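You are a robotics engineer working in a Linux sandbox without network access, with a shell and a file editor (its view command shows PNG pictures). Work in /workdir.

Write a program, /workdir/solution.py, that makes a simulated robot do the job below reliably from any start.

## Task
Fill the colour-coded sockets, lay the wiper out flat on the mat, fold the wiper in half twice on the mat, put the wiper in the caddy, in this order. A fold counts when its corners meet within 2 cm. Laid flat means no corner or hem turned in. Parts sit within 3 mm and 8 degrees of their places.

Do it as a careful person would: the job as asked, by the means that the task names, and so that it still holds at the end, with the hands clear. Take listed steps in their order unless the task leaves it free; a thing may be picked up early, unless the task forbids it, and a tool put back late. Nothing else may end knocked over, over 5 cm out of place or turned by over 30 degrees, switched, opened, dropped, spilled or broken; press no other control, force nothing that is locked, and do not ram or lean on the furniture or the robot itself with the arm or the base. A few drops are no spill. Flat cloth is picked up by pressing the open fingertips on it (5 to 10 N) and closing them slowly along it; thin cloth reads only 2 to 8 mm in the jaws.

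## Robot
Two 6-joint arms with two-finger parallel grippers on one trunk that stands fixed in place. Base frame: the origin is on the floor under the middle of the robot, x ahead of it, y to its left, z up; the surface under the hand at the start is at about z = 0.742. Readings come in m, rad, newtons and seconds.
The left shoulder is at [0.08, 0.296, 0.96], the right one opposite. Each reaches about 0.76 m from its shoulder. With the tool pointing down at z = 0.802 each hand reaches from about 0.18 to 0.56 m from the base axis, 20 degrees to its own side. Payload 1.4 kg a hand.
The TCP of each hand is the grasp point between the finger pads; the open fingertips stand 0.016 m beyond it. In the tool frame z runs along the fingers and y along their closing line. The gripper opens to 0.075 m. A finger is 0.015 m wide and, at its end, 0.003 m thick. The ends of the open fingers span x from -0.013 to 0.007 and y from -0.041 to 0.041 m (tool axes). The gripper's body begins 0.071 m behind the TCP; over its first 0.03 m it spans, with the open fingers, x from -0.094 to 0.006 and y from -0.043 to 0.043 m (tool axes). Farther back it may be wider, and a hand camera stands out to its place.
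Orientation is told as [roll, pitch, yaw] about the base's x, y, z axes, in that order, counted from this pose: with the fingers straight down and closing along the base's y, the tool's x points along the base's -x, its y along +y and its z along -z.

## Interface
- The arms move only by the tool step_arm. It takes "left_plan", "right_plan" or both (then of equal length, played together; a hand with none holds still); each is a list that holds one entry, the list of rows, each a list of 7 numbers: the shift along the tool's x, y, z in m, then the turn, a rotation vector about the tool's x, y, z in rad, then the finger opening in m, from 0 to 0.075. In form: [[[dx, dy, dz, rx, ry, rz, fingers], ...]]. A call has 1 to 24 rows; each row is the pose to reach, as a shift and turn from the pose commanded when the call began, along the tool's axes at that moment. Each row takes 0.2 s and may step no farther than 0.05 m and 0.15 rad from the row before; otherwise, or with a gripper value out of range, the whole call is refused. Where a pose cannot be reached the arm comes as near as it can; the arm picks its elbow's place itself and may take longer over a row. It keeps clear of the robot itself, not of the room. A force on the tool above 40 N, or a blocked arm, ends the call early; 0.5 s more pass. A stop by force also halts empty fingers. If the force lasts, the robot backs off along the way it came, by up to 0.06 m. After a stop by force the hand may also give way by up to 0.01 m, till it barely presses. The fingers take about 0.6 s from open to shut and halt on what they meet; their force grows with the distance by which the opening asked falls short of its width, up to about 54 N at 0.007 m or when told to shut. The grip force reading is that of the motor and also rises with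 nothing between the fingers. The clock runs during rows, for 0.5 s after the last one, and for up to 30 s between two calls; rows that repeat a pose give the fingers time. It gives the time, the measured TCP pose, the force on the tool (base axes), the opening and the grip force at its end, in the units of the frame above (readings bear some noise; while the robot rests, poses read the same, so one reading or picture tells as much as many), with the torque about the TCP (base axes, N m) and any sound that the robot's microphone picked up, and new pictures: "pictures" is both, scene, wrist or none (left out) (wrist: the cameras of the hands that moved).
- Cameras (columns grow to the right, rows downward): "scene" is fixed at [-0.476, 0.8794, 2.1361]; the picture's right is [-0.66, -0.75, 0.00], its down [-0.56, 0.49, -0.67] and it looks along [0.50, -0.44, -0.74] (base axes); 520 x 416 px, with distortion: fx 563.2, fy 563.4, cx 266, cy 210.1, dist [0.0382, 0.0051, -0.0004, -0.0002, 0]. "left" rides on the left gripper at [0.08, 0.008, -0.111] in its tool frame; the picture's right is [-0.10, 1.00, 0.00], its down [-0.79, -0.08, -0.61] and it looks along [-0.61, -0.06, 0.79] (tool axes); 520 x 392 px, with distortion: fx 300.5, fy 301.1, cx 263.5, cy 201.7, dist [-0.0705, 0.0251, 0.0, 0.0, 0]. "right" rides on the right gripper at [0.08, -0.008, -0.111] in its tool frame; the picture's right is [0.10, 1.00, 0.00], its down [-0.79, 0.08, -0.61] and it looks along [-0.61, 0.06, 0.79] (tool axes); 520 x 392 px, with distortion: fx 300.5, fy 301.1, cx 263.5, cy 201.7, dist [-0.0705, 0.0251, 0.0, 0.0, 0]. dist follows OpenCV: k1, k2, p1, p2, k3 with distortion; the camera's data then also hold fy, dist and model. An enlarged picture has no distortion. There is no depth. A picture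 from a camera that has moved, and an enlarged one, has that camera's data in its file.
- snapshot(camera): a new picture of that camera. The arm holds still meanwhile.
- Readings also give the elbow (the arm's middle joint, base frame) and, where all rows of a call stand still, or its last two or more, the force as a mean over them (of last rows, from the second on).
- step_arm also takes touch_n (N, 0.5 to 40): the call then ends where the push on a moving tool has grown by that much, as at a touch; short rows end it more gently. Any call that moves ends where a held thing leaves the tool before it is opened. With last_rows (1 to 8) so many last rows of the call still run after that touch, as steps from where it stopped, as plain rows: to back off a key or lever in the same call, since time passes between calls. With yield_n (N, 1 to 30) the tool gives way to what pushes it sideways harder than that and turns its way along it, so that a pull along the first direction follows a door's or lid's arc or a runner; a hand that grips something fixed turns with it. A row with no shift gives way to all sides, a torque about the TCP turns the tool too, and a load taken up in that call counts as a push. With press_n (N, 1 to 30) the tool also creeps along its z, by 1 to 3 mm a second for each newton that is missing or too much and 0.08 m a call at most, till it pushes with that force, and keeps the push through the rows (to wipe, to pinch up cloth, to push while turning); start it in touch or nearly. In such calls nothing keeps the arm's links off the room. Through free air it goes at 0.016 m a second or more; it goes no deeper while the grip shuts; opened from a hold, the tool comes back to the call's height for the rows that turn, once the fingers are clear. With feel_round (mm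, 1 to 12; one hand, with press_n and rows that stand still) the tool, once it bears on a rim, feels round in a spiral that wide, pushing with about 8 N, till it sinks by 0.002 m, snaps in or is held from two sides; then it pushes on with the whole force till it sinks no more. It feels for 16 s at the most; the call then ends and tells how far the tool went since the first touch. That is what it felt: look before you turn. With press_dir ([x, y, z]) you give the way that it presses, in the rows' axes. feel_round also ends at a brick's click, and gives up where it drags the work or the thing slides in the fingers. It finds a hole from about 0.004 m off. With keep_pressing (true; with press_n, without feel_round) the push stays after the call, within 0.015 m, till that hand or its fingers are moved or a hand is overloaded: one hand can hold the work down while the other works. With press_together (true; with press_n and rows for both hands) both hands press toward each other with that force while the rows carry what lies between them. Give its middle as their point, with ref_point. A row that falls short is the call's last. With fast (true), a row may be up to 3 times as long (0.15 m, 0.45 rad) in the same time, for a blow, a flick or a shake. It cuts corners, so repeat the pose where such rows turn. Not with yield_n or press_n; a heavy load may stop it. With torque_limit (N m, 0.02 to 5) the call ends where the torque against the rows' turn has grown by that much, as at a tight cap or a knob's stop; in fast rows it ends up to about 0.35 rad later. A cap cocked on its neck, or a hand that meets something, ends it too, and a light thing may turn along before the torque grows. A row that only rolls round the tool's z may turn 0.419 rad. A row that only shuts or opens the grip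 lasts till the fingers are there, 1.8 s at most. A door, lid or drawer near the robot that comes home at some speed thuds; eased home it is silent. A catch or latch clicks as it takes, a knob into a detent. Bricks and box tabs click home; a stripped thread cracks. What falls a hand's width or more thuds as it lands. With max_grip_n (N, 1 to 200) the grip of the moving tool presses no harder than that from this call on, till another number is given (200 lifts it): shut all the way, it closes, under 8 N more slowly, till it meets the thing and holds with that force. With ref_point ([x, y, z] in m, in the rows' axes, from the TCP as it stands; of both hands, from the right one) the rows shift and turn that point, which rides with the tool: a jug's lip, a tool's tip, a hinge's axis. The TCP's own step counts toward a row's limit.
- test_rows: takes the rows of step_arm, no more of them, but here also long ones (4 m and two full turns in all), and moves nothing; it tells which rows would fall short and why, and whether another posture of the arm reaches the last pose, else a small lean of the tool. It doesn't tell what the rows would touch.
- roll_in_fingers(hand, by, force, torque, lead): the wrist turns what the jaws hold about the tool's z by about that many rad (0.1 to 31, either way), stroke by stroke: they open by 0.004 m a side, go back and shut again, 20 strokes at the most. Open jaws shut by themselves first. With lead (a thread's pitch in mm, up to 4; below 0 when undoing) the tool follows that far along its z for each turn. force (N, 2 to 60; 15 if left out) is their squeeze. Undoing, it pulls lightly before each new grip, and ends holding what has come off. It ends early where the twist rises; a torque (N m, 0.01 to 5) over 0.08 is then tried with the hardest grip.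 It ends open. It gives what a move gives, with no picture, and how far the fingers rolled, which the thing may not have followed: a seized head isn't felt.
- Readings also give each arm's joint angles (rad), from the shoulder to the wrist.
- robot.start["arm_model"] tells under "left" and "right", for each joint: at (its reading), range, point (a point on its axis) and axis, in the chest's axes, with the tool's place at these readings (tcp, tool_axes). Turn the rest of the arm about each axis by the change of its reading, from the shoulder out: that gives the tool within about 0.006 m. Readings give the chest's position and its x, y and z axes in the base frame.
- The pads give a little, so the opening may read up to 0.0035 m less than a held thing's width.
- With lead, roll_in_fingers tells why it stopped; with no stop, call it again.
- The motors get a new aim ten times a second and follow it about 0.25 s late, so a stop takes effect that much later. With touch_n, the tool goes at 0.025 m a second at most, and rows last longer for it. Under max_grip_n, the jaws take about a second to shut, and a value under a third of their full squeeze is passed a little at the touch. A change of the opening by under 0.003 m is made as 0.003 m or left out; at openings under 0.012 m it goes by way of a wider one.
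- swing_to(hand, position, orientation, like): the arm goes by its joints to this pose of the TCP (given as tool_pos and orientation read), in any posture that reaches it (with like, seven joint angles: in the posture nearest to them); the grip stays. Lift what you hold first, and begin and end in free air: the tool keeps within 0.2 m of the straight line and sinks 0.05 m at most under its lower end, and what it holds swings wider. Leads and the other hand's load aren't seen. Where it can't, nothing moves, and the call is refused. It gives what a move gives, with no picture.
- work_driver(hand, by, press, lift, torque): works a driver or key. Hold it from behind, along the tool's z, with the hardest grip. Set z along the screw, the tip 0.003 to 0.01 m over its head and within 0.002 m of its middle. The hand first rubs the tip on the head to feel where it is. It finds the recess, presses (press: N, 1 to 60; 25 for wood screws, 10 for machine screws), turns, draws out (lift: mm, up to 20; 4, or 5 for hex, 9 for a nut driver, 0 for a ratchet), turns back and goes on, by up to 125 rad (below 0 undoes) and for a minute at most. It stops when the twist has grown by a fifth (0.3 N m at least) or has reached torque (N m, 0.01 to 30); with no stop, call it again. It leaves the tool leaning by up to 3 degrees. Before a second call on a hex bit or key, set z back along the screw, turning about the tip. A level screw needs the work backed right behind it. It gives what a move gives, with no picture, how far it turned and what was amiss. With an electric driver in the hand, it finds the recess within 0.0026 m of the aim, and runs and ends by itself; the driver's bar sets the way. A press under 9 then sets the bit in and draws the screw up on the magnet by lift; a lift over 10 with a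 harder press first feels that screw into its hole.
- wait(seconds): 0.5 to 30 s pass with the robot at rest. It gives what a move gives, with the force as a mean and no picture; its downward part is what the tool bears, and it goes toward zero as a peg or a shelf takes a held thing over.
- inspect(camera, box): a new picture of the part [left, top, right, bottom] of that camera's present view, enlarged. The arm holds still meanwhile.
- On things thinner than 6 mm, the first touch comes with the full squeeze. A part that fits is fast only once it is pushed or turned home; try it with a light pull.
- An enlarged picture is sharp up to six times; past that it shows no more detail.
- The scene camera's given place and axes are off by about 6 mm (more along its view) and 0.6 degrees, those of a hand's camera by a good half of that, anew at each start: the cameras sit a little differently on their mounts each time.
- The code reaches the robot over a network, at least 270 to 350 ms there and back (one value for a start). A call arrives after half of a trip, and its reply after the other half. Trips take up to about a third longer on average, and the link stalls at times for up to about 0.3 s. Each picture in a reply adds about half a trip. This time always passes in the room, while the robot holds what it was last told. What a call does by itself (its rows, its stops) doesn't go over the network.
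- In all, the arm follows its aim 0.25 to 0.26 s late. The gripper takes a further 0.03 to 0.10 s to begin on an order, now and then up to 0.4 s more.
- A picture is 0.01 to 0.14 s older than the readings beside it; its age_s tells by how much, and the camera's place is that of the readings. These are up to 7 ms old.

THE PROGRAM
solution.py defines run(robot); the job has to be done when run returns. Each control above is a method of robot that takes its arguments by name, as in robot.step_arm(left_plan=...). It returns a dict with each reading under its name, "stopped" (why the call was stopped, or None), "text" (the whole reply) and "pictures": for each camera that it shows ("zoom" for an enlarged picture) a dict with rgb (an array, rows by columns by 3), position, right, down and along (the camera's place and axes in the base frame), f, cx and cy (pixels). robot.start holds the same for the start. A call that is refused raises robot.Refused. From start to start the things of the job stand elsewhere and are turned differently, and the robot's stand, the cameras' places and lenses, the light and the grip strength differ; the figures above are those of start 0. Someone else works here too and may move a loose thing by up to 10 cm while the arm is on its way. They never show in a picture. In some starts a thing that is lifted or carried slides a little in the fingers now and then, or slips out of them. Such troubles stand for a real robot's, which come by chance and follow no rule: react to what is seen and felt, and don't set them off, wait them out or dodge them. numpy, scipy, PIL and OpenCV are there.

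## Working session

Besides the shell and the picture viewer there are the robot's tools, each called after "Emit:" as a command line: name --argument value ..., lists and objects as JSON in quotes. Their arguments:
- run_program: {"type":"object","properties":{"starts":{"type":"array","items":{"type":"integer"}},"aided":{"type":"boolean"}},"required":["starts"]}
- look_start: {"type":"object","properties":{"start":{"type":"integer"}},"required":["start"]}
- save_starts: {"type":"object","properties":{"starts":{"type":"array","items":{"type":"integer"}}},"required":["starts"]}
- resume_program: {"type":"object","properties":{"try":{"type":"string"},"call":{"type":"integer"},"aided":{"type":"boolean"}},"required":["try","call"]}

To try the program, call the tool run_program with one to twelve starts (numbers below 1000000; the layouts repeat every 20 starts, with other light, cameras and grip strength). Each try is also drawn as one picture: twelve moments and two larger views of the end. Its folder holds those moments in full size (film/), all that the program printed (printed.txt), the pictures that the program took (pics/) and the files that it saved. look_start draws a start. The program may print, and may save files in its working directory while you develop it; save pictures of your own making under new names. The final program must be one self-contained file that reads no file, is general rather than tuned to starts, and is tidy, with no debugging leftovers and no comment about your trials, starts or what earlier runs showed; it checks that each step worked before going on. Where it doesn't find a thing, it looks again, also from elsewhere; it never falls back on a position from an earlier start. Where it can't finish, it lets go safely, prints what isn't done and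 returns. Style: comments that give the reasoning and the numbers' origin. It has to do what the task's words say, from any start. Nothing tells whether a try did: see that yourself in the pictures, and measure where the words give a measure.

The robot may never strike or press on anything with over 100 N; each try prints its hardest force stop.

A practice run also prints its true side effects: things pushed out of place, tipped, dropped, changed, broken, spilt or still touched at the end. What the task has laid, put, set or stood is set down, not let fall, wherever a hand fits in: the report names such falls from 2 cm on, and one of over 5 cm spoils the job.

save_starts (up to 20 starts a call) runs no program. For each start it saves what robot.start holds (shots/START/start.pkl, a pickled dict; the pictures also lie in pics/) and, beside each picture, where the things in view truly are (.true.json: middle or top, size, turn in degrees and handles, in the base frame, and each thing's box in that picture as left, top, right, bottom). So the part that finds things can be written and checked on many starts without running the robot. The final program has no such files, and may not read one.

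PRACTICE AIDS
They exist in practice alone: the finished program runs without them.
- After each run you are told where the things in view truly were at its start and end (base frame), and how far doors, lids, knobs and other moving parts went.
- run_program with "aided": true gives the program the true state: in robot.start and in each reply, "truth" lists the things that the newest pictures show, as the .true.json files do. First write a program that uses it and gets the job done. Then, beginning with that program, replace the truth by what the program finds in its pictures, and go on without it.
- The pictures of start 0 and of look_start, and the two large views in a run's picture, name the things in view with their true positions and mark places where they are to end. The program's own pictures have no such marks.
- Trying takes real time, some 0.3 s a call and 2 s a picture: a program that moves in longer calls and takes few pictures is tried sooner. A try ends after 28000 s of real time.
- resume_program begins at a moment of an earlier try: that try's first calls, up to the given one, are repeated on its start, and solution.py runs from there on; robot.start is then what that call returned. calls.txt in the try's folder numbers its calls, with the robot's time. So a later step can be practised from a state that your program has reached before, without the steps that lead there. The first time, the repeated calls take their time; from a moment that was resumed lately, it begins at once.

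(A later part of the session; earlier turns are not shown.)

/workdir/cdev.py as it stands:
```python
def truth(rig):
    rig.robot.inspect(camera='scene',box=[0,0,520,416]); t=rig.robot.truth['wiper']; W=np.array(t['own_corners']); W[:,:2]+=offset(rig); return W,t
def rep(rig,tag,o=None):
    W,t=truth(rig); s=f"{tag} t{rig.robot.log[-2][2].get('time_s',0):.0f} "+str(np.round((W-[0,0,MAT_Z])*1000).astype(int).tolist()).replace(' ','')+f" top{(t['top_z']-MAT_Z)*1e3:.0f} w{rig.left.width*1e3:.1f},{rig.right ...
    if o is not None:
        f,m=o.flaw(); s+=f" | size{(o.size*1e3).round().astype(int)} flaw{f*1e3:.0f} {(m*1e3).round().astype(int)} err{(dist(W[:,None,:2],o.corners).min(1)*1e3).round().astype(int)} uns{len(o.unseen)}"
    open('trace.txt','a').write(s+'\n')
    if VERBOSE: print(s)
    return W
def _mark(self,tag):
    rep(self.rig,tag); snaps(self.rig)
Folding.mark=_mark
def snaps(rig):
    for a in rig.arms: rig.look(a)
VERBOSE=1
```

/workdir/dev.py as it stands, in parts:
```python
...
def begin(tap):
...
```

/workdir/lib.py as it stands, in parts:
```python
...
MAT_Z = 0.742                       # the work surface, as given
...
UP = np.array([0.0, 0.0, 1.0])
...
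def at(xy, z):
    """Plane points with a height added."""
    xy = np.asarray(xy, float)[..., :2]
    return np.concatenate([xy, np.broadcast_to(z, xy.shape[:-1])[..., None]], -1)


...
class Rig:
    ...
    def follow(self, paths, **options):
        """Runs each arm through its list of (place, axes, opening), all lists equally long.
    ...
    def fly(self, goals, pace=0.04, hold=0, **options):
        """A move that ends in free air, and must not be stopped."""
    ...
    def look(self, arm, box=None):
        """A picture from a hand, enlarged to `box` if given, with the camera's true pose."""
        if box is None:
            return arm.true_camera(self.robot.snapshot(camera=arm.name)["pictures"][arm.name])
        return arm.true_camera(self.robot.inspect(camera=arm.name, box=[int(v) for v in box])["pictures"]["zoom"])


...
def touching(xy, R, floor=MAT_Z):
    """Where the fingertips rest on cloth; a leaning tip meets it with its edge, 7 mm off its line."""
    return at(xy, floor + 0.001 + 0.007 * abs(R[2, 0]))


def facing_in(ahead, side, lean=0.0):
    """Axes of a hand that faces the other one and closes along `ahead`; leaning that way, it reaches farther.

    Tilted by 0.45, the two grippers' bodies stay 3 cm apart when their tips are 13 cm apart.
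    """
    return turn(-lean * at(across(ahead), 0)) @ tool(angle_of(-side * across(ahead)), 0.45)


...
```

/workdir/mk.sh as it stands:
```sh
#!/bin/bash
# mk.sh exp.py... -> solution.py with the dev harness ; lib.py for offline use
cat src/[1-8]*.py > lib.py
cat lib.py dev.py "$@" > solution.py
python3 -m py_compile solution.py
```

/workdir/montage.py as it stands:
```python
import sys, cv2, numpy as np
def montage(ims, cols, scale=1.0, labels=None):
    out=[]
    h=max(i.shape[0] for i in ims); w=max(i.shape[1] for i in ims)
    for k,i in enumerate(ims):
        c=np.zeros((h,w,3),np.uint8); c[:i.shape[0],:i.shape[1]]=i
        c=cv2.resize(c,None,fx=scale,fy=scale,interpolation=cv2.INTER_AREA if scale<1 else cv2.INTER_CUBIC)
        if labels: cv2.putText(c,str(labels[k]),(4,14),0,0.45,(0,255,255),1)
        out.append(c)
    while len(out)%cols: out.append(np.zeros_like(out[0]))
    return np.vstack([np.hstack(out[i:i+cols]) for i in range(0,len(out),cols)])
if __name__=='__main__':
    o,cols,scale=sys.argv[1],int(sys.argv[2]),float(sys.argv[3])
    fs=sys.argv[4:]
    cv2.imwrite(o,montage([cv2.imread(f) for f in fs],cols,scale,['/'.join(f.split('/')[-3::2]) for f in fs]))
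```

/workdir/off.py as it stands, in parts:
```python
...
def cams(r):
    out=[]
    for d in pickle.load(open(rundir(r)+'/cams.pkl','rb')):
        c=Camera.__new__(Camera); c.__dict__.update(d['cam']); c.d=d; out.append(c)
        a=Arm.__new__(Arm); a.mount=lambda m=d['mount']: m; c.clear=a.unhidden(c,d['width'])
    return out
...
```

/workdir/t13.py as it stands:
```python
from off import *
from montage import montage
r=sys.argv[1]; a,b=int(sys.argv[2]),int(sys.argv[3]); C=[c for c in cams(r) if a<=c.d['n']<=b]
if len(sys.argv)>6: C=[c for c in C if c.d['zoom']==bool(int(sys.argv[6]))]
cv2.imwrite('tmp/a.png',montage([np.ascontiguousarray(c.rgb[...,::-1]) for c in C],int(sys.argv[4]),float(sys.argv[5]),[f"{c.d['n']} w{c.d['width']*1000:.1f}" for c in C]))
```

Emit:
resume_program --try "069_start0" --call 234 --aided true

```text
start 0: the program ran to its end; ended at 404 s after 44 calls; force stops 0; side effects: none; picture: runs/071_start0/film.png
truly, at the start (base frame, m): oil dropper middle [0.234, 0.334, 0.782], turned 131.0 degrees; tip brush middle [0.233, 0.413, 0.776], turned 118.0 degrees; green gauge middle [0.215, 0.179, 0.773], turned -56.0 degrees; red gauge middle [0.249, 0.243, 0.773], turned -59.0 degrees; wax stick middle [0.323, 0.478, 0.771], turned -139.0 degrees; wiper middle [0.451, -0.362, 0.742], its own corners [[0.273, -0.248, 0.744], [0.298, -0.513, 0.742], [0.635, -0.481, 0.741], [0.603, -0.205, 0.743]], 99% lying open; mat top [0.42, -0.07, 0.742], turned -90.0 degrees; caddy top [0.488, 0.275, 0.744], turned -90.0 degrees; caddy middle [0.46, 0.275, 0.752], turned -90.0 degrees
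truly, at the end (base frame, m): oil dropper middle [0.327, 0.355, 0.786], turned 143.0 degrees; tip brush middle [0.328, 0.314, 0.78], turned 130.0 degrees; green gauge middle [0.328, 0.275, 0.776], turned -78.0 degrees; red gauge middle [0.328, 0.235, 0.776], turned -79.0 degrees; wax stick middle [0.328, 0.194, 0.774], turned -127.0 degrees; wiper middle [0.495, -0.012, 0.747], its own corners [[0.571, -0.07, 0.762], [0.573, -0.072, 0.743], [0.576, -0.074, 0.745], [0.576, -0.075, 0.76]], 25% lying open; mat top [0.42, -0.07, 0.742], turned -90.0 degrees; caddy top [0.488, 0.275, 0.744], turned -90.0 degrees; caddy middle [0.46, 0.275, 0.752], turned -90.0 degrees; leaflet middle [0.769, 0.01, 0.873], turned -90.0 degrees
pinched t351 [[292,-1,3],[530,11,1],[531,13,3],[292,5,7]] top20 w3.8,3.8
mid[[532.0, 12.0], [536.0, -152.0]] t0 [[385,4,80],[530,11,1],[532,13,3],[384,9,84]] top96 w3.8,3.8
down t361 [[494,3,14],[532,10,1],[533,13,3],[494,9,18]] top29 w3.8,3.8
brushed t366 [[529,7,20],[532,10,1],[533,13,3],[534,14,18]] top22 w45.4,44.6
packet t0 [[529,7,20],[532,10,1],[533,13,3],[534,14,18]] top22 w45.4,74.6 | size[171 140] flaw7 [ 4 10  5  3] err[21 17 15 14] uns0
fold2 19
CP packet 264 t 378
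lined t0 [[577,-76,20],[579,-78,1],[582,-80,3],[582,-81,18]] top22 w45.4,74.6 | size[173 136] flaw12 [5 9 4 3] err[7 5 2 2] uns0
lined 19
CP lined 276 t 400
Traceback (most recent call last):
  File "solution.py", line 1772, in put_away
    self.pinch({arm: (start + opening / 2 * outline.left, tool(yaw, tilt, P['troll']))}, opening, P['tF'], outline, -opening / 2 * outline.left)
    ~~~~~~~~~~^^^^^^^^^^^^^^^^^^^^^^^^^^^^^^^^^^^^^^^^^^^^^^^^^^^^^^^^^^^^^^^^^^^^^^^^^^^^^^^^^^^^^^^^^^^^^^^^^^^^^^^^^^^^^^^^^^^^^^^^^^^^^^^^^^
  File "solution.py", line 1576, in pinch
    aims = self.press(spots, opening, force, outline)
  File "solution.py", line 1562, in press
    raise Unfinished("the wiper is no longer where it was")
<run_path>.Unfinished: the wiper is no longer where it was
```

```bash
cd /workdir && python3 t13.py last 240 999 6 0.5
```

```text
(no output)
```

View /workdir/tmp/a.png

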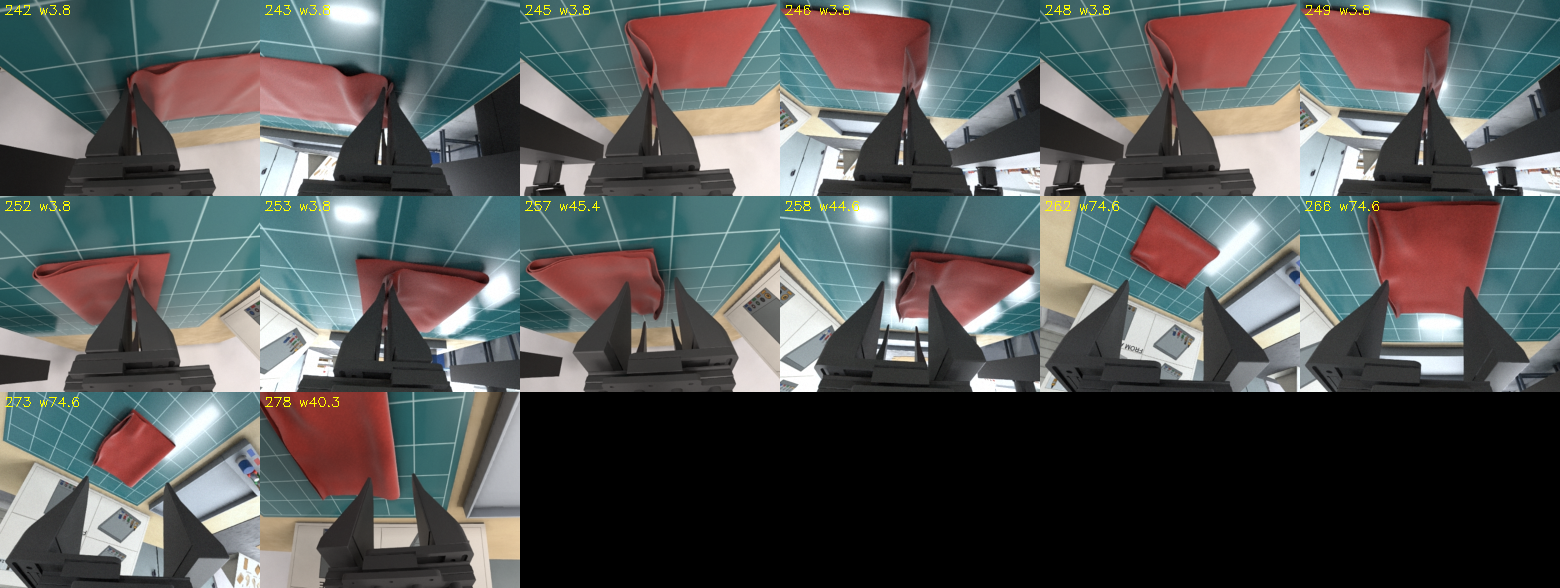

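```bash
cd /workdir && python3 - <<'EOF'
from off import *
from montage import montage
C=[c for c in cams('071_start0') if c.d['n'] in (252,253,257,258,266,273)]
cv2.imwrite('tmp/a.png',montage([cv2.resize(np.ascontiguousarray(c.rgb[20:260,60:400,::-1]),None,fx=1.5,fy=1.5,interpolation=cv2.INTER_CUBIC) for c in C],3,1,[str(c.d['n']) for c in C]))
EOF
```

```text
(no output)
```

View /workdir/tmp/a.png

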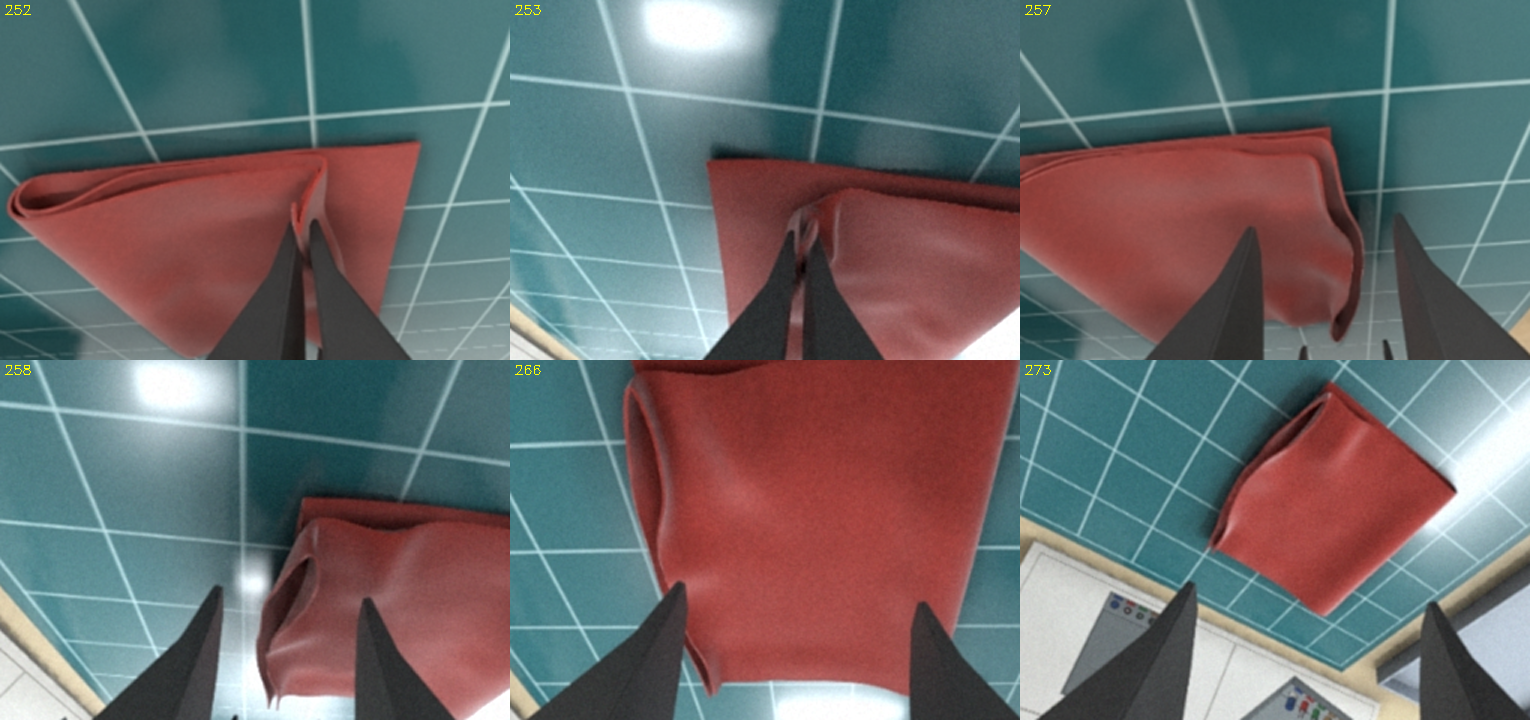

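```bash
cd /workdir && cat > e28.py <<'EOF'
def experiment(tap):
    rig=begin(tap); F=rig.fold; r,l=rig.right,rig.left; o=rig.o
    left=o.ahead; ahead=-o.left
    def corner():
        W=truth(rig)[0]; return W[np.argsort(W[:,2])[:2],:2].mean(0)
    for f,back,inset,stroke in ((4,0.008,0.01,0),(15,0.008,0.01,0),(15,0.018,0.01,0),(15,0.012,0.035,0),(2,0.035,0.012,0.04),(25,0.012,0.01,0)):
        c=corner(); R=facing_in(ahead,1,0.15); xy=c-back*ahead-inset*left
        rig.fly({l:(at(xy-0.015*ahead,0.8),R,0.0)}); rig.fly({l:(at(xy-0.015*ahead,MAT_Z+0.02),R,0.0)},pace=0.01)
        rig.follow({l:[(touching(xy,R)+0.008*UP,R,0)]+[(touching(xy,R),R,0,f*k) for k in (0,0.3,0.6,1,1,1,1)]+[(touching(xy+k*stroke*ahead,R),R,0,f) for k in np.linspace(0,1,8)]})
        rep(rig,f'on {f} {back} {l.force[2]}'); rig.look(l)
        rig.fly({l:(at(xy+stroke*ahead,0.8),R,0.0)},pace=0.01); rep(rig,'off'); rig.look(l)
EOF
./mk.sh cdev.py e28.py
```

```text
(no output)
```

Emit:
resume_program --try "071_start0" --call 264 --aided true

```text
start 0: the program ran to its end; ended at 455 s after 54 calls; force stops 0; side effects: none; picture: runs/072_start0/film.png
truly, at the start (base frame, m): oil dropper middle [0.234, 0.334, 0.782], turned 131.0 degrees; tip brush middle [0.233, 0.413, 0.776], turned 118.0 degrees; green gauge middle [0.215, 0.179, 0.773], turned -56.0 degrees; red gauge middle [0.249, 0.243, 0.773], turned -59.0 degrees; wax stick middle [0.323, 0.478, 0.771], turned -139.0 degrees; wiper middle [0.451, -0.362, 0.742], its own corners [[0.273, -0.248, 0.744], [0.298, -0.513, 0.742], [0.635, -0.481, 0.741], [0.603, -0.205, 0.743]], 99% lying open; mat top [0.42, -0.07, 0.742], turned -90.0 degrees; caddy top [0.488, 0.275, 0.744], turned -90.0 degrees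; caddy middle [0.46, 0.275, 0.752], turned -90.0 degrees
truly, at the end (base frame, m): oil dropper middle [0.327, 0.355, 0.786], turned 143.0 degrees; tip brush middle [0.328, 0.314, 0.78], turned 130.0 degrees; green gauge middle [0.328, 0.275, 0.776], turned -78.0 degrees; red gauge middle [0.328, 0.235, 0.776], turned -79.0 degrees; wax stick middle [0.328, 0.194, 0.774], turned -127.0 degrees; wiper middle [0.454, -0.029, 0.747], its own corners [[0.467, 0.078, 0.757], [0.479, 0.064, 0.743], [0.479, 0.067, 0.744], [0.48, 0.076, 0.755]], 28% lying open; mat top [0.42, -0.07, 0.742], turned -90.0 degrees; caddy top [0.488, 0.275, 0.744], turned -90.0 degrees; caddy middle [0.46, 0.275, 0.752], turned -90.0 degrees; leaflet middle [0.769, 0.01, 0.873], turned -90.0 degrees
on 4 0.008 5.0 t388 [[538,8,14],[535,9,0],[536,11,1],[539,13,15]] top22 w0.0,74.6
off t391 [[528,12,19],[530,12,1],[532,15,3],[535,15,17]] top22 w0.0,74.6
on 15 0.008 16.7 t399 [[530,13,14],[531,12,0],[532,14,1],[535,16,14]] top22 w0.0,74.6
off t404 [[514,24,19],[516,25,1],[517,27,3],[520,28,17]] top22 w0.0,74.6
on 15 0.018 17.0 t412 [[511,23,21],[517,24,1],[518,27,2],[517,26,22]] top22 w0.0,74.6
off t416 [[499,41,18],[505,36,1],[506,39,3],[509,41,17]] top21 w0.0,74.6
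on 15 0.012 17.5 t424 [[499,40,19],[505,37,1],[506,39,3],[508,40,18]] top21 w0.0,74.6
off t429 [[480,54,19],[485,51,1],[485,54,3],[489,56,17]] top21 w0.0,74.6
on 2 0.035 8.0 t437 [[480,58,18],[485,51,1],[485,54,2],[490,58,16]] top22 w0.0,74.6
off t441 [[496,51,18],[498,47,1],[498,50,3],[502,53,17]] top21 w0.0,74.6
on 25 0.012 26.0 t449 [[501,55,8],[498,47,0],[499,50,1],[505,55,11]] top21 w0.0,74.6
off t454 [[473,72,15],[485,58,1],[485,61,2],[486,70,13]] top23 w0.0,74.6
```

```bash
cd /workdir && python3 - <<'EOF'
from off import *
from montage import montage
C=cams('072_start0'); C=[C[i] for i in (0,1,4,5,10,11)]
cv2.imwrite('tmp/a.png',montage([cv2.resize(np.ascontiguousarray(c.rgb[60:220,150:370,::-1]),None,fx=2,fy=2,interpolation=cv2.INTER_CUBIC) for c in C],3,1,[str(c.d['n']) for c in C]))
EOF
```

```text
(no output)
```

View /workdir/tmp/a.png

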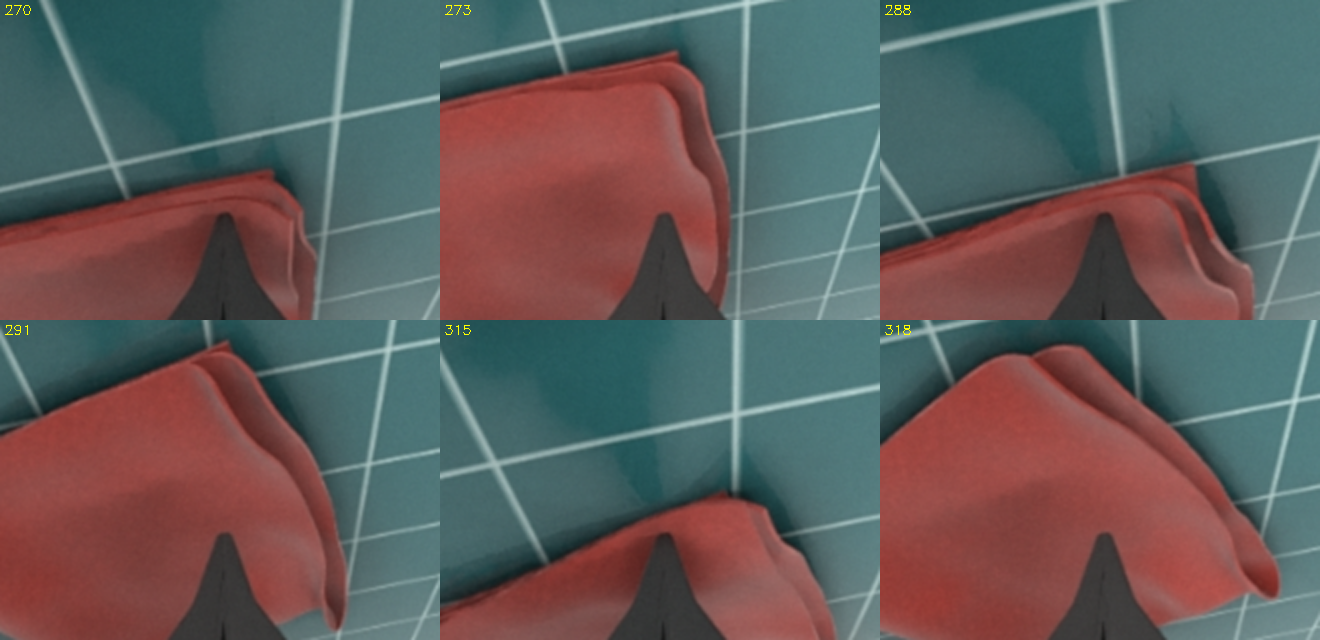

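```bash
cd /workdir && ls && wc -l src/*.py && cat mk.sh && cat src/10_geometry.py src/20_arm.py
```

```text
__pycache__
base.py
c1.py
cdev.py
dev.py
e1.py
e10.py
e11.py
e12.py
e13.py
e14.py
e15.py
e16.py
e17.py
e18.py
e19.py
e2.py
e20.py
e21.py
e22.py
e23.py
e24.py
e25.py
e26.py
e27.py
e28.py
e3.py
e4.py
e5.py
e6.py
e7.py
e8.py
e9.py
ecloth.py
ed.py
k1.py
k2.py
k3.py
k4.py
k5.py
kin.py
lg.py
lib.py
mk.sh
montage.py
off.py
p1.py
p2.py
p3.py
p4.py
pics
pv.py
runs
shots
show.py
solution.py
src
start0
t1.py
t10.py
t11.py
t12.py
t13.py
t14.py
t15.py
t2.py
t3.py
t4.py
t5.py
t6.py
t7.py
t8.py
t9.py
tmp
two.py
v1.py
v2.py
vis.py
  158 src/10_geometry.py
   79 src/15_vision.py
  348 src/20_arm.py
  197 src/30_mat.py
  253 src/50_parts.py
  354 src/55_kitting.py
   90 src/60_wiper.py
  308 src/65_folding.py
 1787 total
#!/bin/bash
# mk.sh exp.py... -> solution.py with the dev harness ; lib.py for offline use
cat src/[1-8]*.py > lib.py
cat lib.py dev.py "$@" > solution.py
python3 -m py_compile solution.py
import copy

import cv2
import numpy as np
from scipy import ndimage
from scipy.optimize import least_squares
from scipy.spatial.transform import Rotation

# ---------------------------------------------------------------------------------------------
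# Geometry and cameras
# ---------------------------------------------------------------------------------------------

MAT_Z = 0.742                       # the work surface, as given
TABLE_Z = MAT_Z - 0.002             # the mat is 2 mm thick
OPEN = 0.075                        # the widest opening of the fingers
TIP = np.array([0.0, 0.0, 0.016])   # the fingertips in the tool frame; all poses below are theirs
DOWN = np.diag([-1.0, 1.0, -1.0])   # the tool's axes at roll = pitch = yaw = 0
UP = np.array([0.0, 0.0, 1.0])


class Unfinished(Exception):
    """A step can't be done; the text says why."""


def turn(rotvec):
    return Rotation.from_rotvec(rotvec).as_matrix()


def rotvec(matrix):
    return Rotation.from_matrix(matrix).as_rotvec()


def unit(v):
    v = np.asarray(v, float)
    return v / np.linalg.norm(v, axis=-1, keepdims=True)


def dist(a, b):
    return np.linalg.norm(np.asarray(a, float) - b, axis=-1)


def wrap(value, period=2 * np.pi):
    return (value + period / 2) % period - period / 2


def heading(angle):
    return np.array([np.cos(angle), np.sin(angle)])


def angle_of(v):
    return float(np.arctan2(v[1], v[0]))


def across(v):
    """The plane vector a quarter turn to the left of v."""
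    return np.stack([-v[..., 1], v[..., 0]], -1)


def at(xy, z):
    """Plane points with a height added."""
    xy = np.asarray(xy, float)[..., :2]
    return np.concatenate([xy, np.broadcast_to(z, xy.shape[:-1])[..., None]], -1)


def orthonormal(matrix):
    u, _, vt = np.linalg.svd(matrix)
    return u @ vt


def tool(yaw, tilt=0.0, roll=0.0):
    """Tool axes for a hand that faces `yaw`, its fingers leaning that way by `tilt`."""
    return Rotation.from_euler("ZYX", [yaw, -tilt, roll]).as_matrix() @ DOWN


def between(a, b, share):
    """The pose (place, axes) that share of the way from pose a to pose b."""
    return a[0] + share * (b[0] - a[0]), a[1] @ turn(share * rotvec(a[1].T @ b[1]))


class Camera:
    """A picture together with the pose and lens that took it."""

    def __init__(self, picture):
        self.rgb = picture["rgb"]
        self.p = np.array(picture["position"], float)
        self.R = orthonormal(np.stack([picture["right"], picture["down"], picture["along"]], 1))
        self.f = picture["f"]
        self.K = np.array([[self.f, 0, picture["cx"]], [0, picture.get("fy", self.f), picture["cy"]], [0, 0, 1.0]])
        self.lens = np.array(picture.get("dist", np.zeros(5)), float)
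        self.clear = np.ones(self.rgb.shape[:2], bool)      # the pixels that the robot doesn't hide

    def placed(self, p, R):
        other = copy.copy(self)
        other.p, other.R = p, R
        return other

    def nudged(self, step):
        """Shifted by step[:3] and turned by step[3:] about its own place, in base axes."""
        return self.placed(self.p + step[:3], turn(step[3:6]) @ self.R)

    def pixel(self, points):
        q = (np.asarray(points, float) - self.p) @ self.R
        depth = np.maximum(q[..., 2], 1e-4)
        x, y = q[..., 0] / depth, q[..., 1] / depth
        r2 = np.minimum(x * x + y * y, 3.0)     # the lens polynomial means nothing far outside
        k1, k2, p1, p2, k3 = self.lens
        gain = 1 + r2 * (k1 + r2 * (k2 + r2 * k3))
        xd = x * gain + 2 * p1 * x * y + p2 * (r2 + 2 * x * x)
        yd = y * gain + p1 * (r2 + 2 * y * y) + 2 * p2 * x * y
        return np.stack([self.K[0, 0] * xd + self.K[0, 2], self.K[1, 1] * yd + self.K[1, 2]], -1)

    def ray(self, pixels):
        pixels = np.asarray(pixels, float)
        flat = cv2.undistortPoints(pixels.reshape(-1, 1, 2), self.K, self.lens).reshape(pixels.shape)
        return at(flat, 1.0) @ self.R.T

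    def on_plane(self, pixels, z):
        d = self.ray(pixels)
        return (self.p + d * ((z - self.p[2]) / np.minimum(d[..., 2], -1e-3))[..., None])[..., :2]

    def inside(self, pixels, margin=2):
        height, width = self.rgb.shape[:2]
        return ((pixels >= margin) & (pixels <= [width - 1 - margin, height - 1 - margin])).all(-1)

    def sample(self, image, points):
        """Values of an image of this camera where the points appear (0 outside it)."""
        return sample(image, self.pixel(points))


def sample(image, pixels):
    pixels = np.clip(pixels, -10, 1e4)
    rows = [pixels[..., 1], pixels[..., 0]]
    image = np.asarray(image, np.float32)
    if image.ndim == 2:
        return ndimage.map_coordinates(image, rows, order=1)
    return np.stack([ndimage.map_coordinates(image[..., c], rows, order=1) for c in range(image.shape[2])], -1)


def smooth(image, sigma):
    return cv2.GaussianBlur(np.asarray(image, np.float32), (0, 0), sigma)


def disc(radius):
    return cv2.getStructuringElement(cv2.MORPH_ELLIPSE, (2 * radius + 1, 2 * radius + 1))


def opened(mask, radius):
    return cv2.morphologyEx(mask.astype(np.uint8), cv2.MORPH_OPEN, disc(radius)) > 0


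def grown(mask, radius):
    return cv2.dilate(mask.astype(np.uint8), disc(radius)) > 0


def plane_grid(centre, half, step):
    """Plane points round a centre; the first index runs along x, the second along y."""
    axes = [c + np.arange(-h, h + step / 2, step) for c, h in zip(centre, np.broadcast_to(half, 2))]
    return np.stack(np.meshgrid(*axes, indexing="ij"), -1)


# ---------------------------------------------------------------------------------------------
# The arms: joint model, calibration and motion
# ---------------------------------------------------------------------------------------------

JOINTS = [0, 1, 3, 4, 5, 6]     # of the seven angles read, the third belongs to no joint
DEG = np.pi / 180

# What is unknown of an arm, as (typical value, spread); both come from fitting this model to
# pictures of the mat's grid.  The wrist's zero points are by far the largest part.
ERRORS = np.array(
    [(0, s * DEG) for s in (0.7, 0.7, 0.7, 4, 2, 3)]                    # 0-5   joint zeros
    + [(0, s) for s in (0.02, 0.015, 0.004)]                            # 6-8   place of the arm's foot
    + [(0, 0.4 * DEG), (-0.9 * DEG, 0.3 * DEG)]                         # 9-10  lean of that foot
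    + [(0, s) for s in (0.003, 0.003, 0.005)]                           # 11-13 camera on its mount
    + [(0, 0.3 * DEG)] * 3                                              # 14-16 turn of that camera
    + [(0.33 * DEG, 0.15 * DEG)] * 2                                    # 17-18 wrist sag per N m
    + [(0.16 * DEG, 0.06 * DEG)])                                       # 19    half the gears' play
STIFFNESS = np.array([80, 80, 80, 12, 12, 12])   # N m per rad, from pressing on the mat
# The open fingers' corners that the camera sees outermost: the opening and one finger's thickness apart.
APEXES = np.array([[0.0065, -0.039, -0.0012], [0.0065, 0.039, -0.0012]])
# Hulls of a shut finger and of the gripper's body, from the fingertips, as the hand's camera shows them.
FINGER = np.array([(x, y, z) for z, far, thick in ((0.001, -0.004, 0.004), (-0.08, -0.068, 0.028))
                   for x in (0.0075, far) for y in (-0.001, thick)])
PALM = np.array([(x, y, z) for x, z, half in ((0.01, -0.073, 0.068), (-0.06, -0.065, 0.068), (-0.06, -0.125, 0.07),
                                              (0.01, -0.11, 0.05)) for y in (-half, half)])
DECK = 0.16, 0.865      # the front and the top of the robot's own deck, as the hands' cameras show them


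def hand_room(p, R, opening, points):
    """How far a hand at this pose, with its camera, stays from the nearest of the points."""
    x, y, z = ((np.reshape(points, (-1, 3)) - p) @ R).T
    y, up = np.abs(y), np.maximum(-z, 0)

    def outside(*gaps):
        return np.linalg.norm([np.maximum(np.maximum(low, high), 0) for low, high in gaps], axis=0)

    # A finger is a wedge: going up, it gains 0.7 mm in breadth and 0.32 mm in thickness per mm.
    finger = outside((-0.013 - 0.7 * up - x, x - 0.008), (opening / 2 - y, y - opening / 2 - 0.003 - 0.32 * up),
                     (z, up - 0.09))
    body = outside((-0.094 - x, x - 0.01), (y - 0.07, 0), (0.072 - up, 0))
    camera = outside((-x, x - 0.11), (y - 0.035, 0), (0.105 - up, 0))
    return np.min([finger, body, camera], initial=1.0)


class Arm:
    """Turns what one arm reads into where its hand truly is, and back."""

    def __init__(self, start, name):
        self.name = name
        self.side = 1 if name == "left" else -1
        model = start["arm_model"][name]
        origin, axes = np.array(start["chest position"]), np.array(start["chest axes"]).T
        self.home = np.array(model["at"])[JOINTS]
        self.limits = np.array(model["range"])[JOINTS]
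        self.pivots = origin + np.array(model["point"])[JOINTS] @ axes.T
        self.axes = unit(np.array(model["axis"])[JOINTS] @ axes.T)
        self.home_R = orthonormal(axes @ np.array(model["tool_axes"]).T)
        self.home_p = origin + axes @ model["tcp"] + self.home_R @ TIP
        self.foot = self.pivots[0, :2]

        self.errors = ERRORS[:, 0].copy()
        self.sightings = []         # (joint angles, their last directions, camera as read, camera as seen)
        self.apex_rays = None       # directions of the open fingertips in the camera's frame
        self.q = self.home
        self.way = np.zeros(6)
        self.read(start)
        self.command = self.read_p, self.read_R
        self.anchored = False       # whether the command is known exactly
        self.gap = OPEN
        camera = Camera(start["pictures"][name])
        self.lens = camera
        self.mount_p = self.read_R.T @ (camera.p - self.read_p)
        self.mount_R = self.read_R.T @ camera.R

    def read(self, reply):
        def value(key):
            return np.array(reply[f"{self.name}_{key}"], float)

        q = value("joint angles")[JOINTS]
        self.way = np.clip(self.way + (q - self.q) / 0.003, -1, 1)     # the play is crossed in about 0.006 rad
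        self.q = q
        self.read_R = Rotation.from_euler("xyz", value("orientation")).as_matrix() @ DOWN
        self.read_p = value("tool_pos") + self.read_R @ TIP
        self.force = value("ft_force")
        self.width = float(value("finger_gap"))

    def chain(self, q):
        """Fingertip pose, joint axes and joint points at the angles q (which may be stacked)."""
        R, t = np.eye(3), np.zeros(3)
        axes, pivots = [], []
        for j in range(6):
            axes.append(np.broadcast_to(R @ self.axes[j], q.shape[:-1] + (3,)))
            pivots.append(np.broadcast_to(R @ self.pivots[j] + t, q.shape[:-1] + (3,)))
            R = R @ turn((q[..., j, None] - self.home[j]) * self.axes[j])
            t = pivots[-1] - R @ self.pivots[j]
        return R @ self.home_p + t, R @ self.home_R, np.stack(axes, -2), np.stack(pivots, -2)

    def correct(self, p, R, q, way=0.0, errors=None):
        """The true fingertip pose for a pose read at the angles q."""
        e = self.errors if errors is None else errors
        p0, R0, axes, pivots = self.chain(q)
        # The hand's weight (about 0.7 kg, 0.1 m behind the tips, and two 0.4 kg motors) bends the
        # wrist and, where it outweighs friction, settles which side of its play a joint rests on.
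        arm = 0.7 * ((p0 + R0 @ [-0.04, 0, -0.106])[..., None, :] - pivots)
        arm[..., 3, :] += 0.4 * (pivots[..., 4, :] + pivots[..., 5, :] - 2 * pivots[..., 3, :])
        arm[..., 4, :] += 0.4 * (pivots[..., 5, :] - pivots[..., 4, :])
        load = (np.cross(arm, -9.81 * UP) * axes).sum(-1) * [1, 0, 0, 1, 1, 1]
        play = e[19] * np.tanh((load - 0.05 * way) / 0.04) * [1, 0, 0, 1, 1, 1]
        p1, R1, _, _ = self.chain(q + e[:6] + load * [0, 0, 0, e[17], e[18], 0] + play)
        lean = turn([e[9], e[10], 0])
        change = lean @ R1 @ np.swapaxes(R0, -1, -2)
        p1 = self.pivots[0] + (p1 - self.pivots[0]) @ lean.T + e[6:9]
        return p1 + (change @ (p - p0)[..., None])[..., 0], change @ R

    @property
    def pose(self):
        return self.correct(self.read_p, self.read_R, self.q, self.way)

    def mount(self, errors=None):
        """The camera's true place and axes in the fingertips' frame."""
        e = self.errors if errors is None else errors
        return self.mount_p + e[11:14], turn(e[14:17]) @ self.mount_R

    def camera_at(self, p, R, camera=None):
        """This hand's camera with the fingertips truly at the given pose."""
        mount_p, mount_R = self.mount()
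        return (camera or self.lens).placed(p + R @ mount_p, R @ mount_R)

    def pose_of(self, camera):
        """The fingertip pose that goes with a true pose of this hand's camera."""
        mount_p, mount_R = self.mount()
        R = camera.R @ mount_R.T
        return camera.p - R @ mount_p, R

    def true_camera(self, picture):
        camera = Camera(picture)
        R = camera.R @ self.mount_R.T
        p = camera.p - R @ self.mount_p
        true = self.camera_at(*self.correct(p, R, self.q, self.way), camera)
        true.reading = self.q, self.way, p, R
        true.clear = self.unhidden(camera, self.width)
        if true.p[0] < DECK[0] + 0.02:      # from here the deck may be in the way
            size = camera.rgb.shape[1::-1]
            pixels = plane_grid(np.divide(size, 2), np.divide(size, 2), 4).transpose(1, 0, 2)
            past_deck = (true.on_plane(pixels, DECK[1])[..., 0] > DECK[0] + 0.003).astype(np.uint8)
            true.clear &= cv2.resize(past_deck, size) > 0
        return true

    def unhidden(self, camera, opening):
        """The pixels of this hand's camera that its own gripper leaves free."""
        view = self.camera_at(np.zeros(3), np.eye(3), camera)
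        hidden = np.zeros(camera.rgb.shape[:2], np.uint8)
        for corners in (FINGER + [0, opening / 2, 0], (FINGER + [0, opening / 2, 0]) * [1, -1, 1], PALM):
            cv2.fillConvexPoly(hidden, cv2.convexHull(np.round(view.pixel(corners)).astype(np.int32)), 1)
        return hidden == 0

    def learn(self, seen):
        """Refits the errors with one more picture whose true pose is known."""
        self.sightings.append((*seen.reading, seen.p, seen.R))
        self.refit()

    def refit(self):
        q, way, p, R, seen_p, seen_R = map(np.array, zip(*self.sightings))

        def misfit(scaled, trust):
            e = ERRORS[:, 0] + scaled * ERRORS[:, 1]
            true_p, true_R = self.correct(p, R, q, way, e)
            mount_p, mount_R = self.mount(e)
            # A grid picture gives the camera's pose to about 0.5 mm and 0.1 degrees.
            each = np.hstack([(true_p + true_R @ mount_p - seen_p) / 0.0005,
                              rotvec(true_R @ mount_R @ np.swapaxes(seen_R, 1, 2)) / (0.1 * DEG)])
            rest = [scaled]
            if self.apex_rays is not None:
                rays = self.apex_rays @ mount_R.T
                rays = rays / rays[:, 2:]
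                apex = mount_p + rays.mean(0) * np.ptp(APEXES[:, 1]) / np.ptp(rays[:, 1])
                rest.append((apex - APEXES.mean(0)) / [0.0005, 0.0004, 0.0008])
            return np.concatenate([(each * trust[:, None]).ravel(), *rest])

        scaled, trust = (self.errors - ERRORS[:, 0]) / ERRORS[:, 1], np.ones(len(q))
        for _ in range(3):      # pictures that disagree with the others count for less each round
            scaled = least_squares(misfit, scaled, args=(trust,), max_nfev=4).x
            each = misfit(scaled, np.ones(len(q)))[:6 * len(q)].reshape(-1, 6)
            trust = 1 / np.sqrt(1 + (each ** 2).mean(1) / 4)
        self.errors = ERRORS[:, 0] + scaled * ERRORS[:, 1]

    def solve(self, p, R, q=None):
        """Joint angles, as read, that truly put the fingertips at the pose; None if out of reach."""
        q = self.q if q is None else q
        for _ in range(25):
            p0, R0, axes, pivots = self.chain(q)
            p1, R1 = self.correct(p0, R0, q)
            miss = np.r_[p - p1, 0.2 * rotvec(R @ R1.T)]        # 0.2 m: about the hand's length
            if np.linalg.norm(miss) < 1e-4:
                return q
            jacobian = np.vstack([np.cross(axes, p0 - pivots).T, 0.2 * axes.T])
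            step = np.linalg.solve(jacobian.T @ jacobian + 1e-5 * np.eye(6), jacobian.T @ miss)
            moved = np.clip(q + step * min(1, 0.5 / np.abs(step).max()), *self.limits.T)
            moved[2] = max(moved[2], 0.3)       # the elbow is straight at about 0.24 rad; stay above it
            if np.abs(moved - q).max() < 1e-5:
                break
            q = moved
        return None

    def strain(self, q, force):
        """By how much the soft joints must be commanded past q to press straight down with a force."""
        p, _, axes, pivots = self.chain(q)
        return -force * np.cross(axes, p - pivots)[:, 2] / STIFFNESS

    def ease(self, p, R):
        """How far (rad) the pose keeps every joint from its end and the elbow from straight."""
        q = self.solve(p, R, self.home)
        if q is None:
            return -1.0
        return min((q - self.limits[:, 0]).min(), (self.limits[:, 1] - q).min(), (q[2] - 0.45) / 2)

    def least_lean(self, points, axes, least=0.0):
        """The smallest lean for which the hand, turned to axes(lean), reaches all the points; else 0.7."""
        for lean in np.arange(least, 0.66, 0.075):
            if all(self.ease(p, axes(lean)) > 0.03 for p in points):
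                return lean
        return 0.7

    def least_tilt(self, points, yaw, least=0.0):
        return self.least_lean(points, lambda tilt: tool(yaw, tilt), least)

    def outward(self, point):
        """The direction in which the arm points when it reaches for a point."""
        return angle_of(np.asarray(point)[:2] - self.foot)


class Rig:
    """Both arms and the robot's calls, in true coordinates."""

    def __init__(self, robot):
        self.robot = robot
        self.left, self.right = self.arms = Arm(robot.start, "left"), Arm(robot.start, "right")
        self.scene = Camera(robot.start["pictures"]["scene"])
        self.mat = None             # the mat's middle, once it is found

    def step(self, rows, **options):
        """One call of step_arm; `rows` maps each arm that moves to its rows."""
        plans = {f"{arm.name}_plan": [[[float(v) for v in row] for row in plan]] for arm, plan in rows.items()}
        reply = self.robot.step_arm(**plans, pictures="none", **options)
        for arm in self.arms:
            arm.read(reply)
        for arm, plan in rows.items():
            arm.gap = float(plan[-1][6])
        return reply

    def follow(self, paths, **options):
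        """Runs each arm through its list of (place, axes, opening), all lists equally long.

        A fourth entry, if there is one, is a force (N) with which the tips are to press down there.
        Returns why the robot stopped early, or None.
        """
        aims = {}
        for arm, path in paths.items():
            q, aims[arm] = arm.q, []
            for p, R, gap, *press in path:
                q = arm.solve(p, R, q)
                if q is None:
                    raise Unfinished(f"the {arm.name} hand can't reach {np.round(p, 3)}")
                p, R = arm.chain(q + arm.strain(q, sum(press)))[:2]
                aims[arm].append((p - R @ TIP, R, gap))
        rows = {arm: [(arm.command[0] - arm.command[1] @ TIP, arm.command[1], arm.gap)] for arm in aims}
        for i in range(len(path)):      # rows longer than the robot takes (0.05 m, 0.15 rad) are split
            pairs = {arm: (rows[arm][-1], aims[arm][i]) for arm in aims}
            count = int(max(max(dist(a[0], b[0]) / 0.048, np.linalg.norm(rotvec(a[1].T @ b[1])) / 0.145)
                            for a, b in pairs.values())) + 1
            for arm, (a, b) in pairs.items():
                rows[arm] += [(*between(a, b, (k + 1) / count), b[2]) for k in range(count)]
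        for first in range(0, len(rows[arm]) - 1, 24):
            plans = {}
            for arm, plan in rows.items():
                p0, R0, _ = plan[first]
                plans[arm] = [[*(R0.T @ (p - p0)), *rotvec(R0.T @ R), gap] for p, R, gap in plan[first + 1:first + 25]]
            reply = self.step(plans, **options)
            stopped = reply["stopped"] or ("a row fell short" if "short" in reply["text"] else None)
            for arm, plan in rows.items():
                p, R, _ = plan[:first + 25][-1]
                arm.command = p + R @ TIP, R
            if stopped:
                # After a stop the robot takes the places reached as its command, for both arms.
                for arm in self.arms if reply["stopped"] else rows:
                    arm.command, arm.anchored = (arm.read_p, arm.read_R), False
                return stopped
        return None

    def line(self, goals, pace=0.04, hold=0):
        """Straight paths from the commanded poses to the goals, in rows of at most `pace` m."""
        starts, count = {}, 1
        for arm, (p, R, _) in goals.items():
            q = arm.solve(*arm.correct(*arm.command, arm.q))
            starts[arm] = p0, R0 = arm.correct(*arm.command, arm.q if q is None else q)
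            count = max(count, dist(p, p0) / pace, np.linalg.norm(rotvec(R0.T @ R)) / min(0.12, 6 * pace))
        shares = np.r_[np.linspace(0, 1, int(np.ceil(count)) + 1)[1:], np.ones(hold)]
        paths = {}
        for arm, (p, R, gap) in goals.items():
            paths[arm] = [(*between(starts[arm], (p, R), s), arm.gap if gap is None else gap) for s in shares]
        return paths

    def move(self, goals, pace=0.04, hold=0, **options):
        """Moves arms straight to their (place, axes, opening); an opening of None stays."""
        return self.follow(self.line(goals, pace, hold), **options)

    def fly(self, goals, pace=0.04, hold=0, **options):
        """A move that ends in free air, and must not be stopped."""
        stopped = self.move(goals, pace, hold, **options)
        if stopped:
            raise Unfinished(f"a move was cut short: {stopped}")
        for arm, (p, _, _) in goals.items():
            if not arm.anchored and p[2] > MAT_Z + 0.07:
                self.anchor(arm)

    def anchor(self, arm):
        """Rows count from the last command, which a stop leaves uncertain; a swing names it outright."""
        p, R = arm.command
        try:
            reply = self.robot.swing_to(hand=arm.name, position=(p - R @ TIP).tolist(), like=np.insert(arm.q, 2, 0).tolist(),
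                                        orientation=Rotation.from_matrix(R @ DOWN).as_euler("xyz").tolist())
        except self.robot.Refused:
            return
        arm.read(reply)
        arm.anchored = True

    def allows(self, arm, poses):
        """Whether the robot would take a hand through these poses; it keeps it clear of its own body."""
        (p0, R0), q, rows = arm.command, arm.q, []
        for p, R in poses:
            q = arm.solve(p, R, q)
            if q is None:
                return False
            p, R = arm.chain(q)[:2]
            rows.append([float(v) for v in (*(R0.T @ (p - R @ TIP - p0 + R0 @ TIP)), *rotvec(R0.T @ R), arm.gap)])
        return "short" not in self.robot.test_rows(**{f"{arm.name}_plan": [rows]})["text"]

    def grip(self, openings, rows=3, **options):
        """Sets the fingers without moving the arms."""
        return self.step({arm: [[0] * 6 + [gap]] * rows for arm, gap in openings.items()}, **options)

    def look(self, arm, box=None):
        """A picture from a hand, enlarged to `box` if given, with the camera's true pose."""
        if box is None:
            return arm.true_camera(self.robot.snapshot(camera=arm.name)["pictures"][arm.name])
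        return arm.true_camera(self.robot.inspect(camera=arm.name, box=[int(v) for v in box])["pictures"]["zoom"])
```

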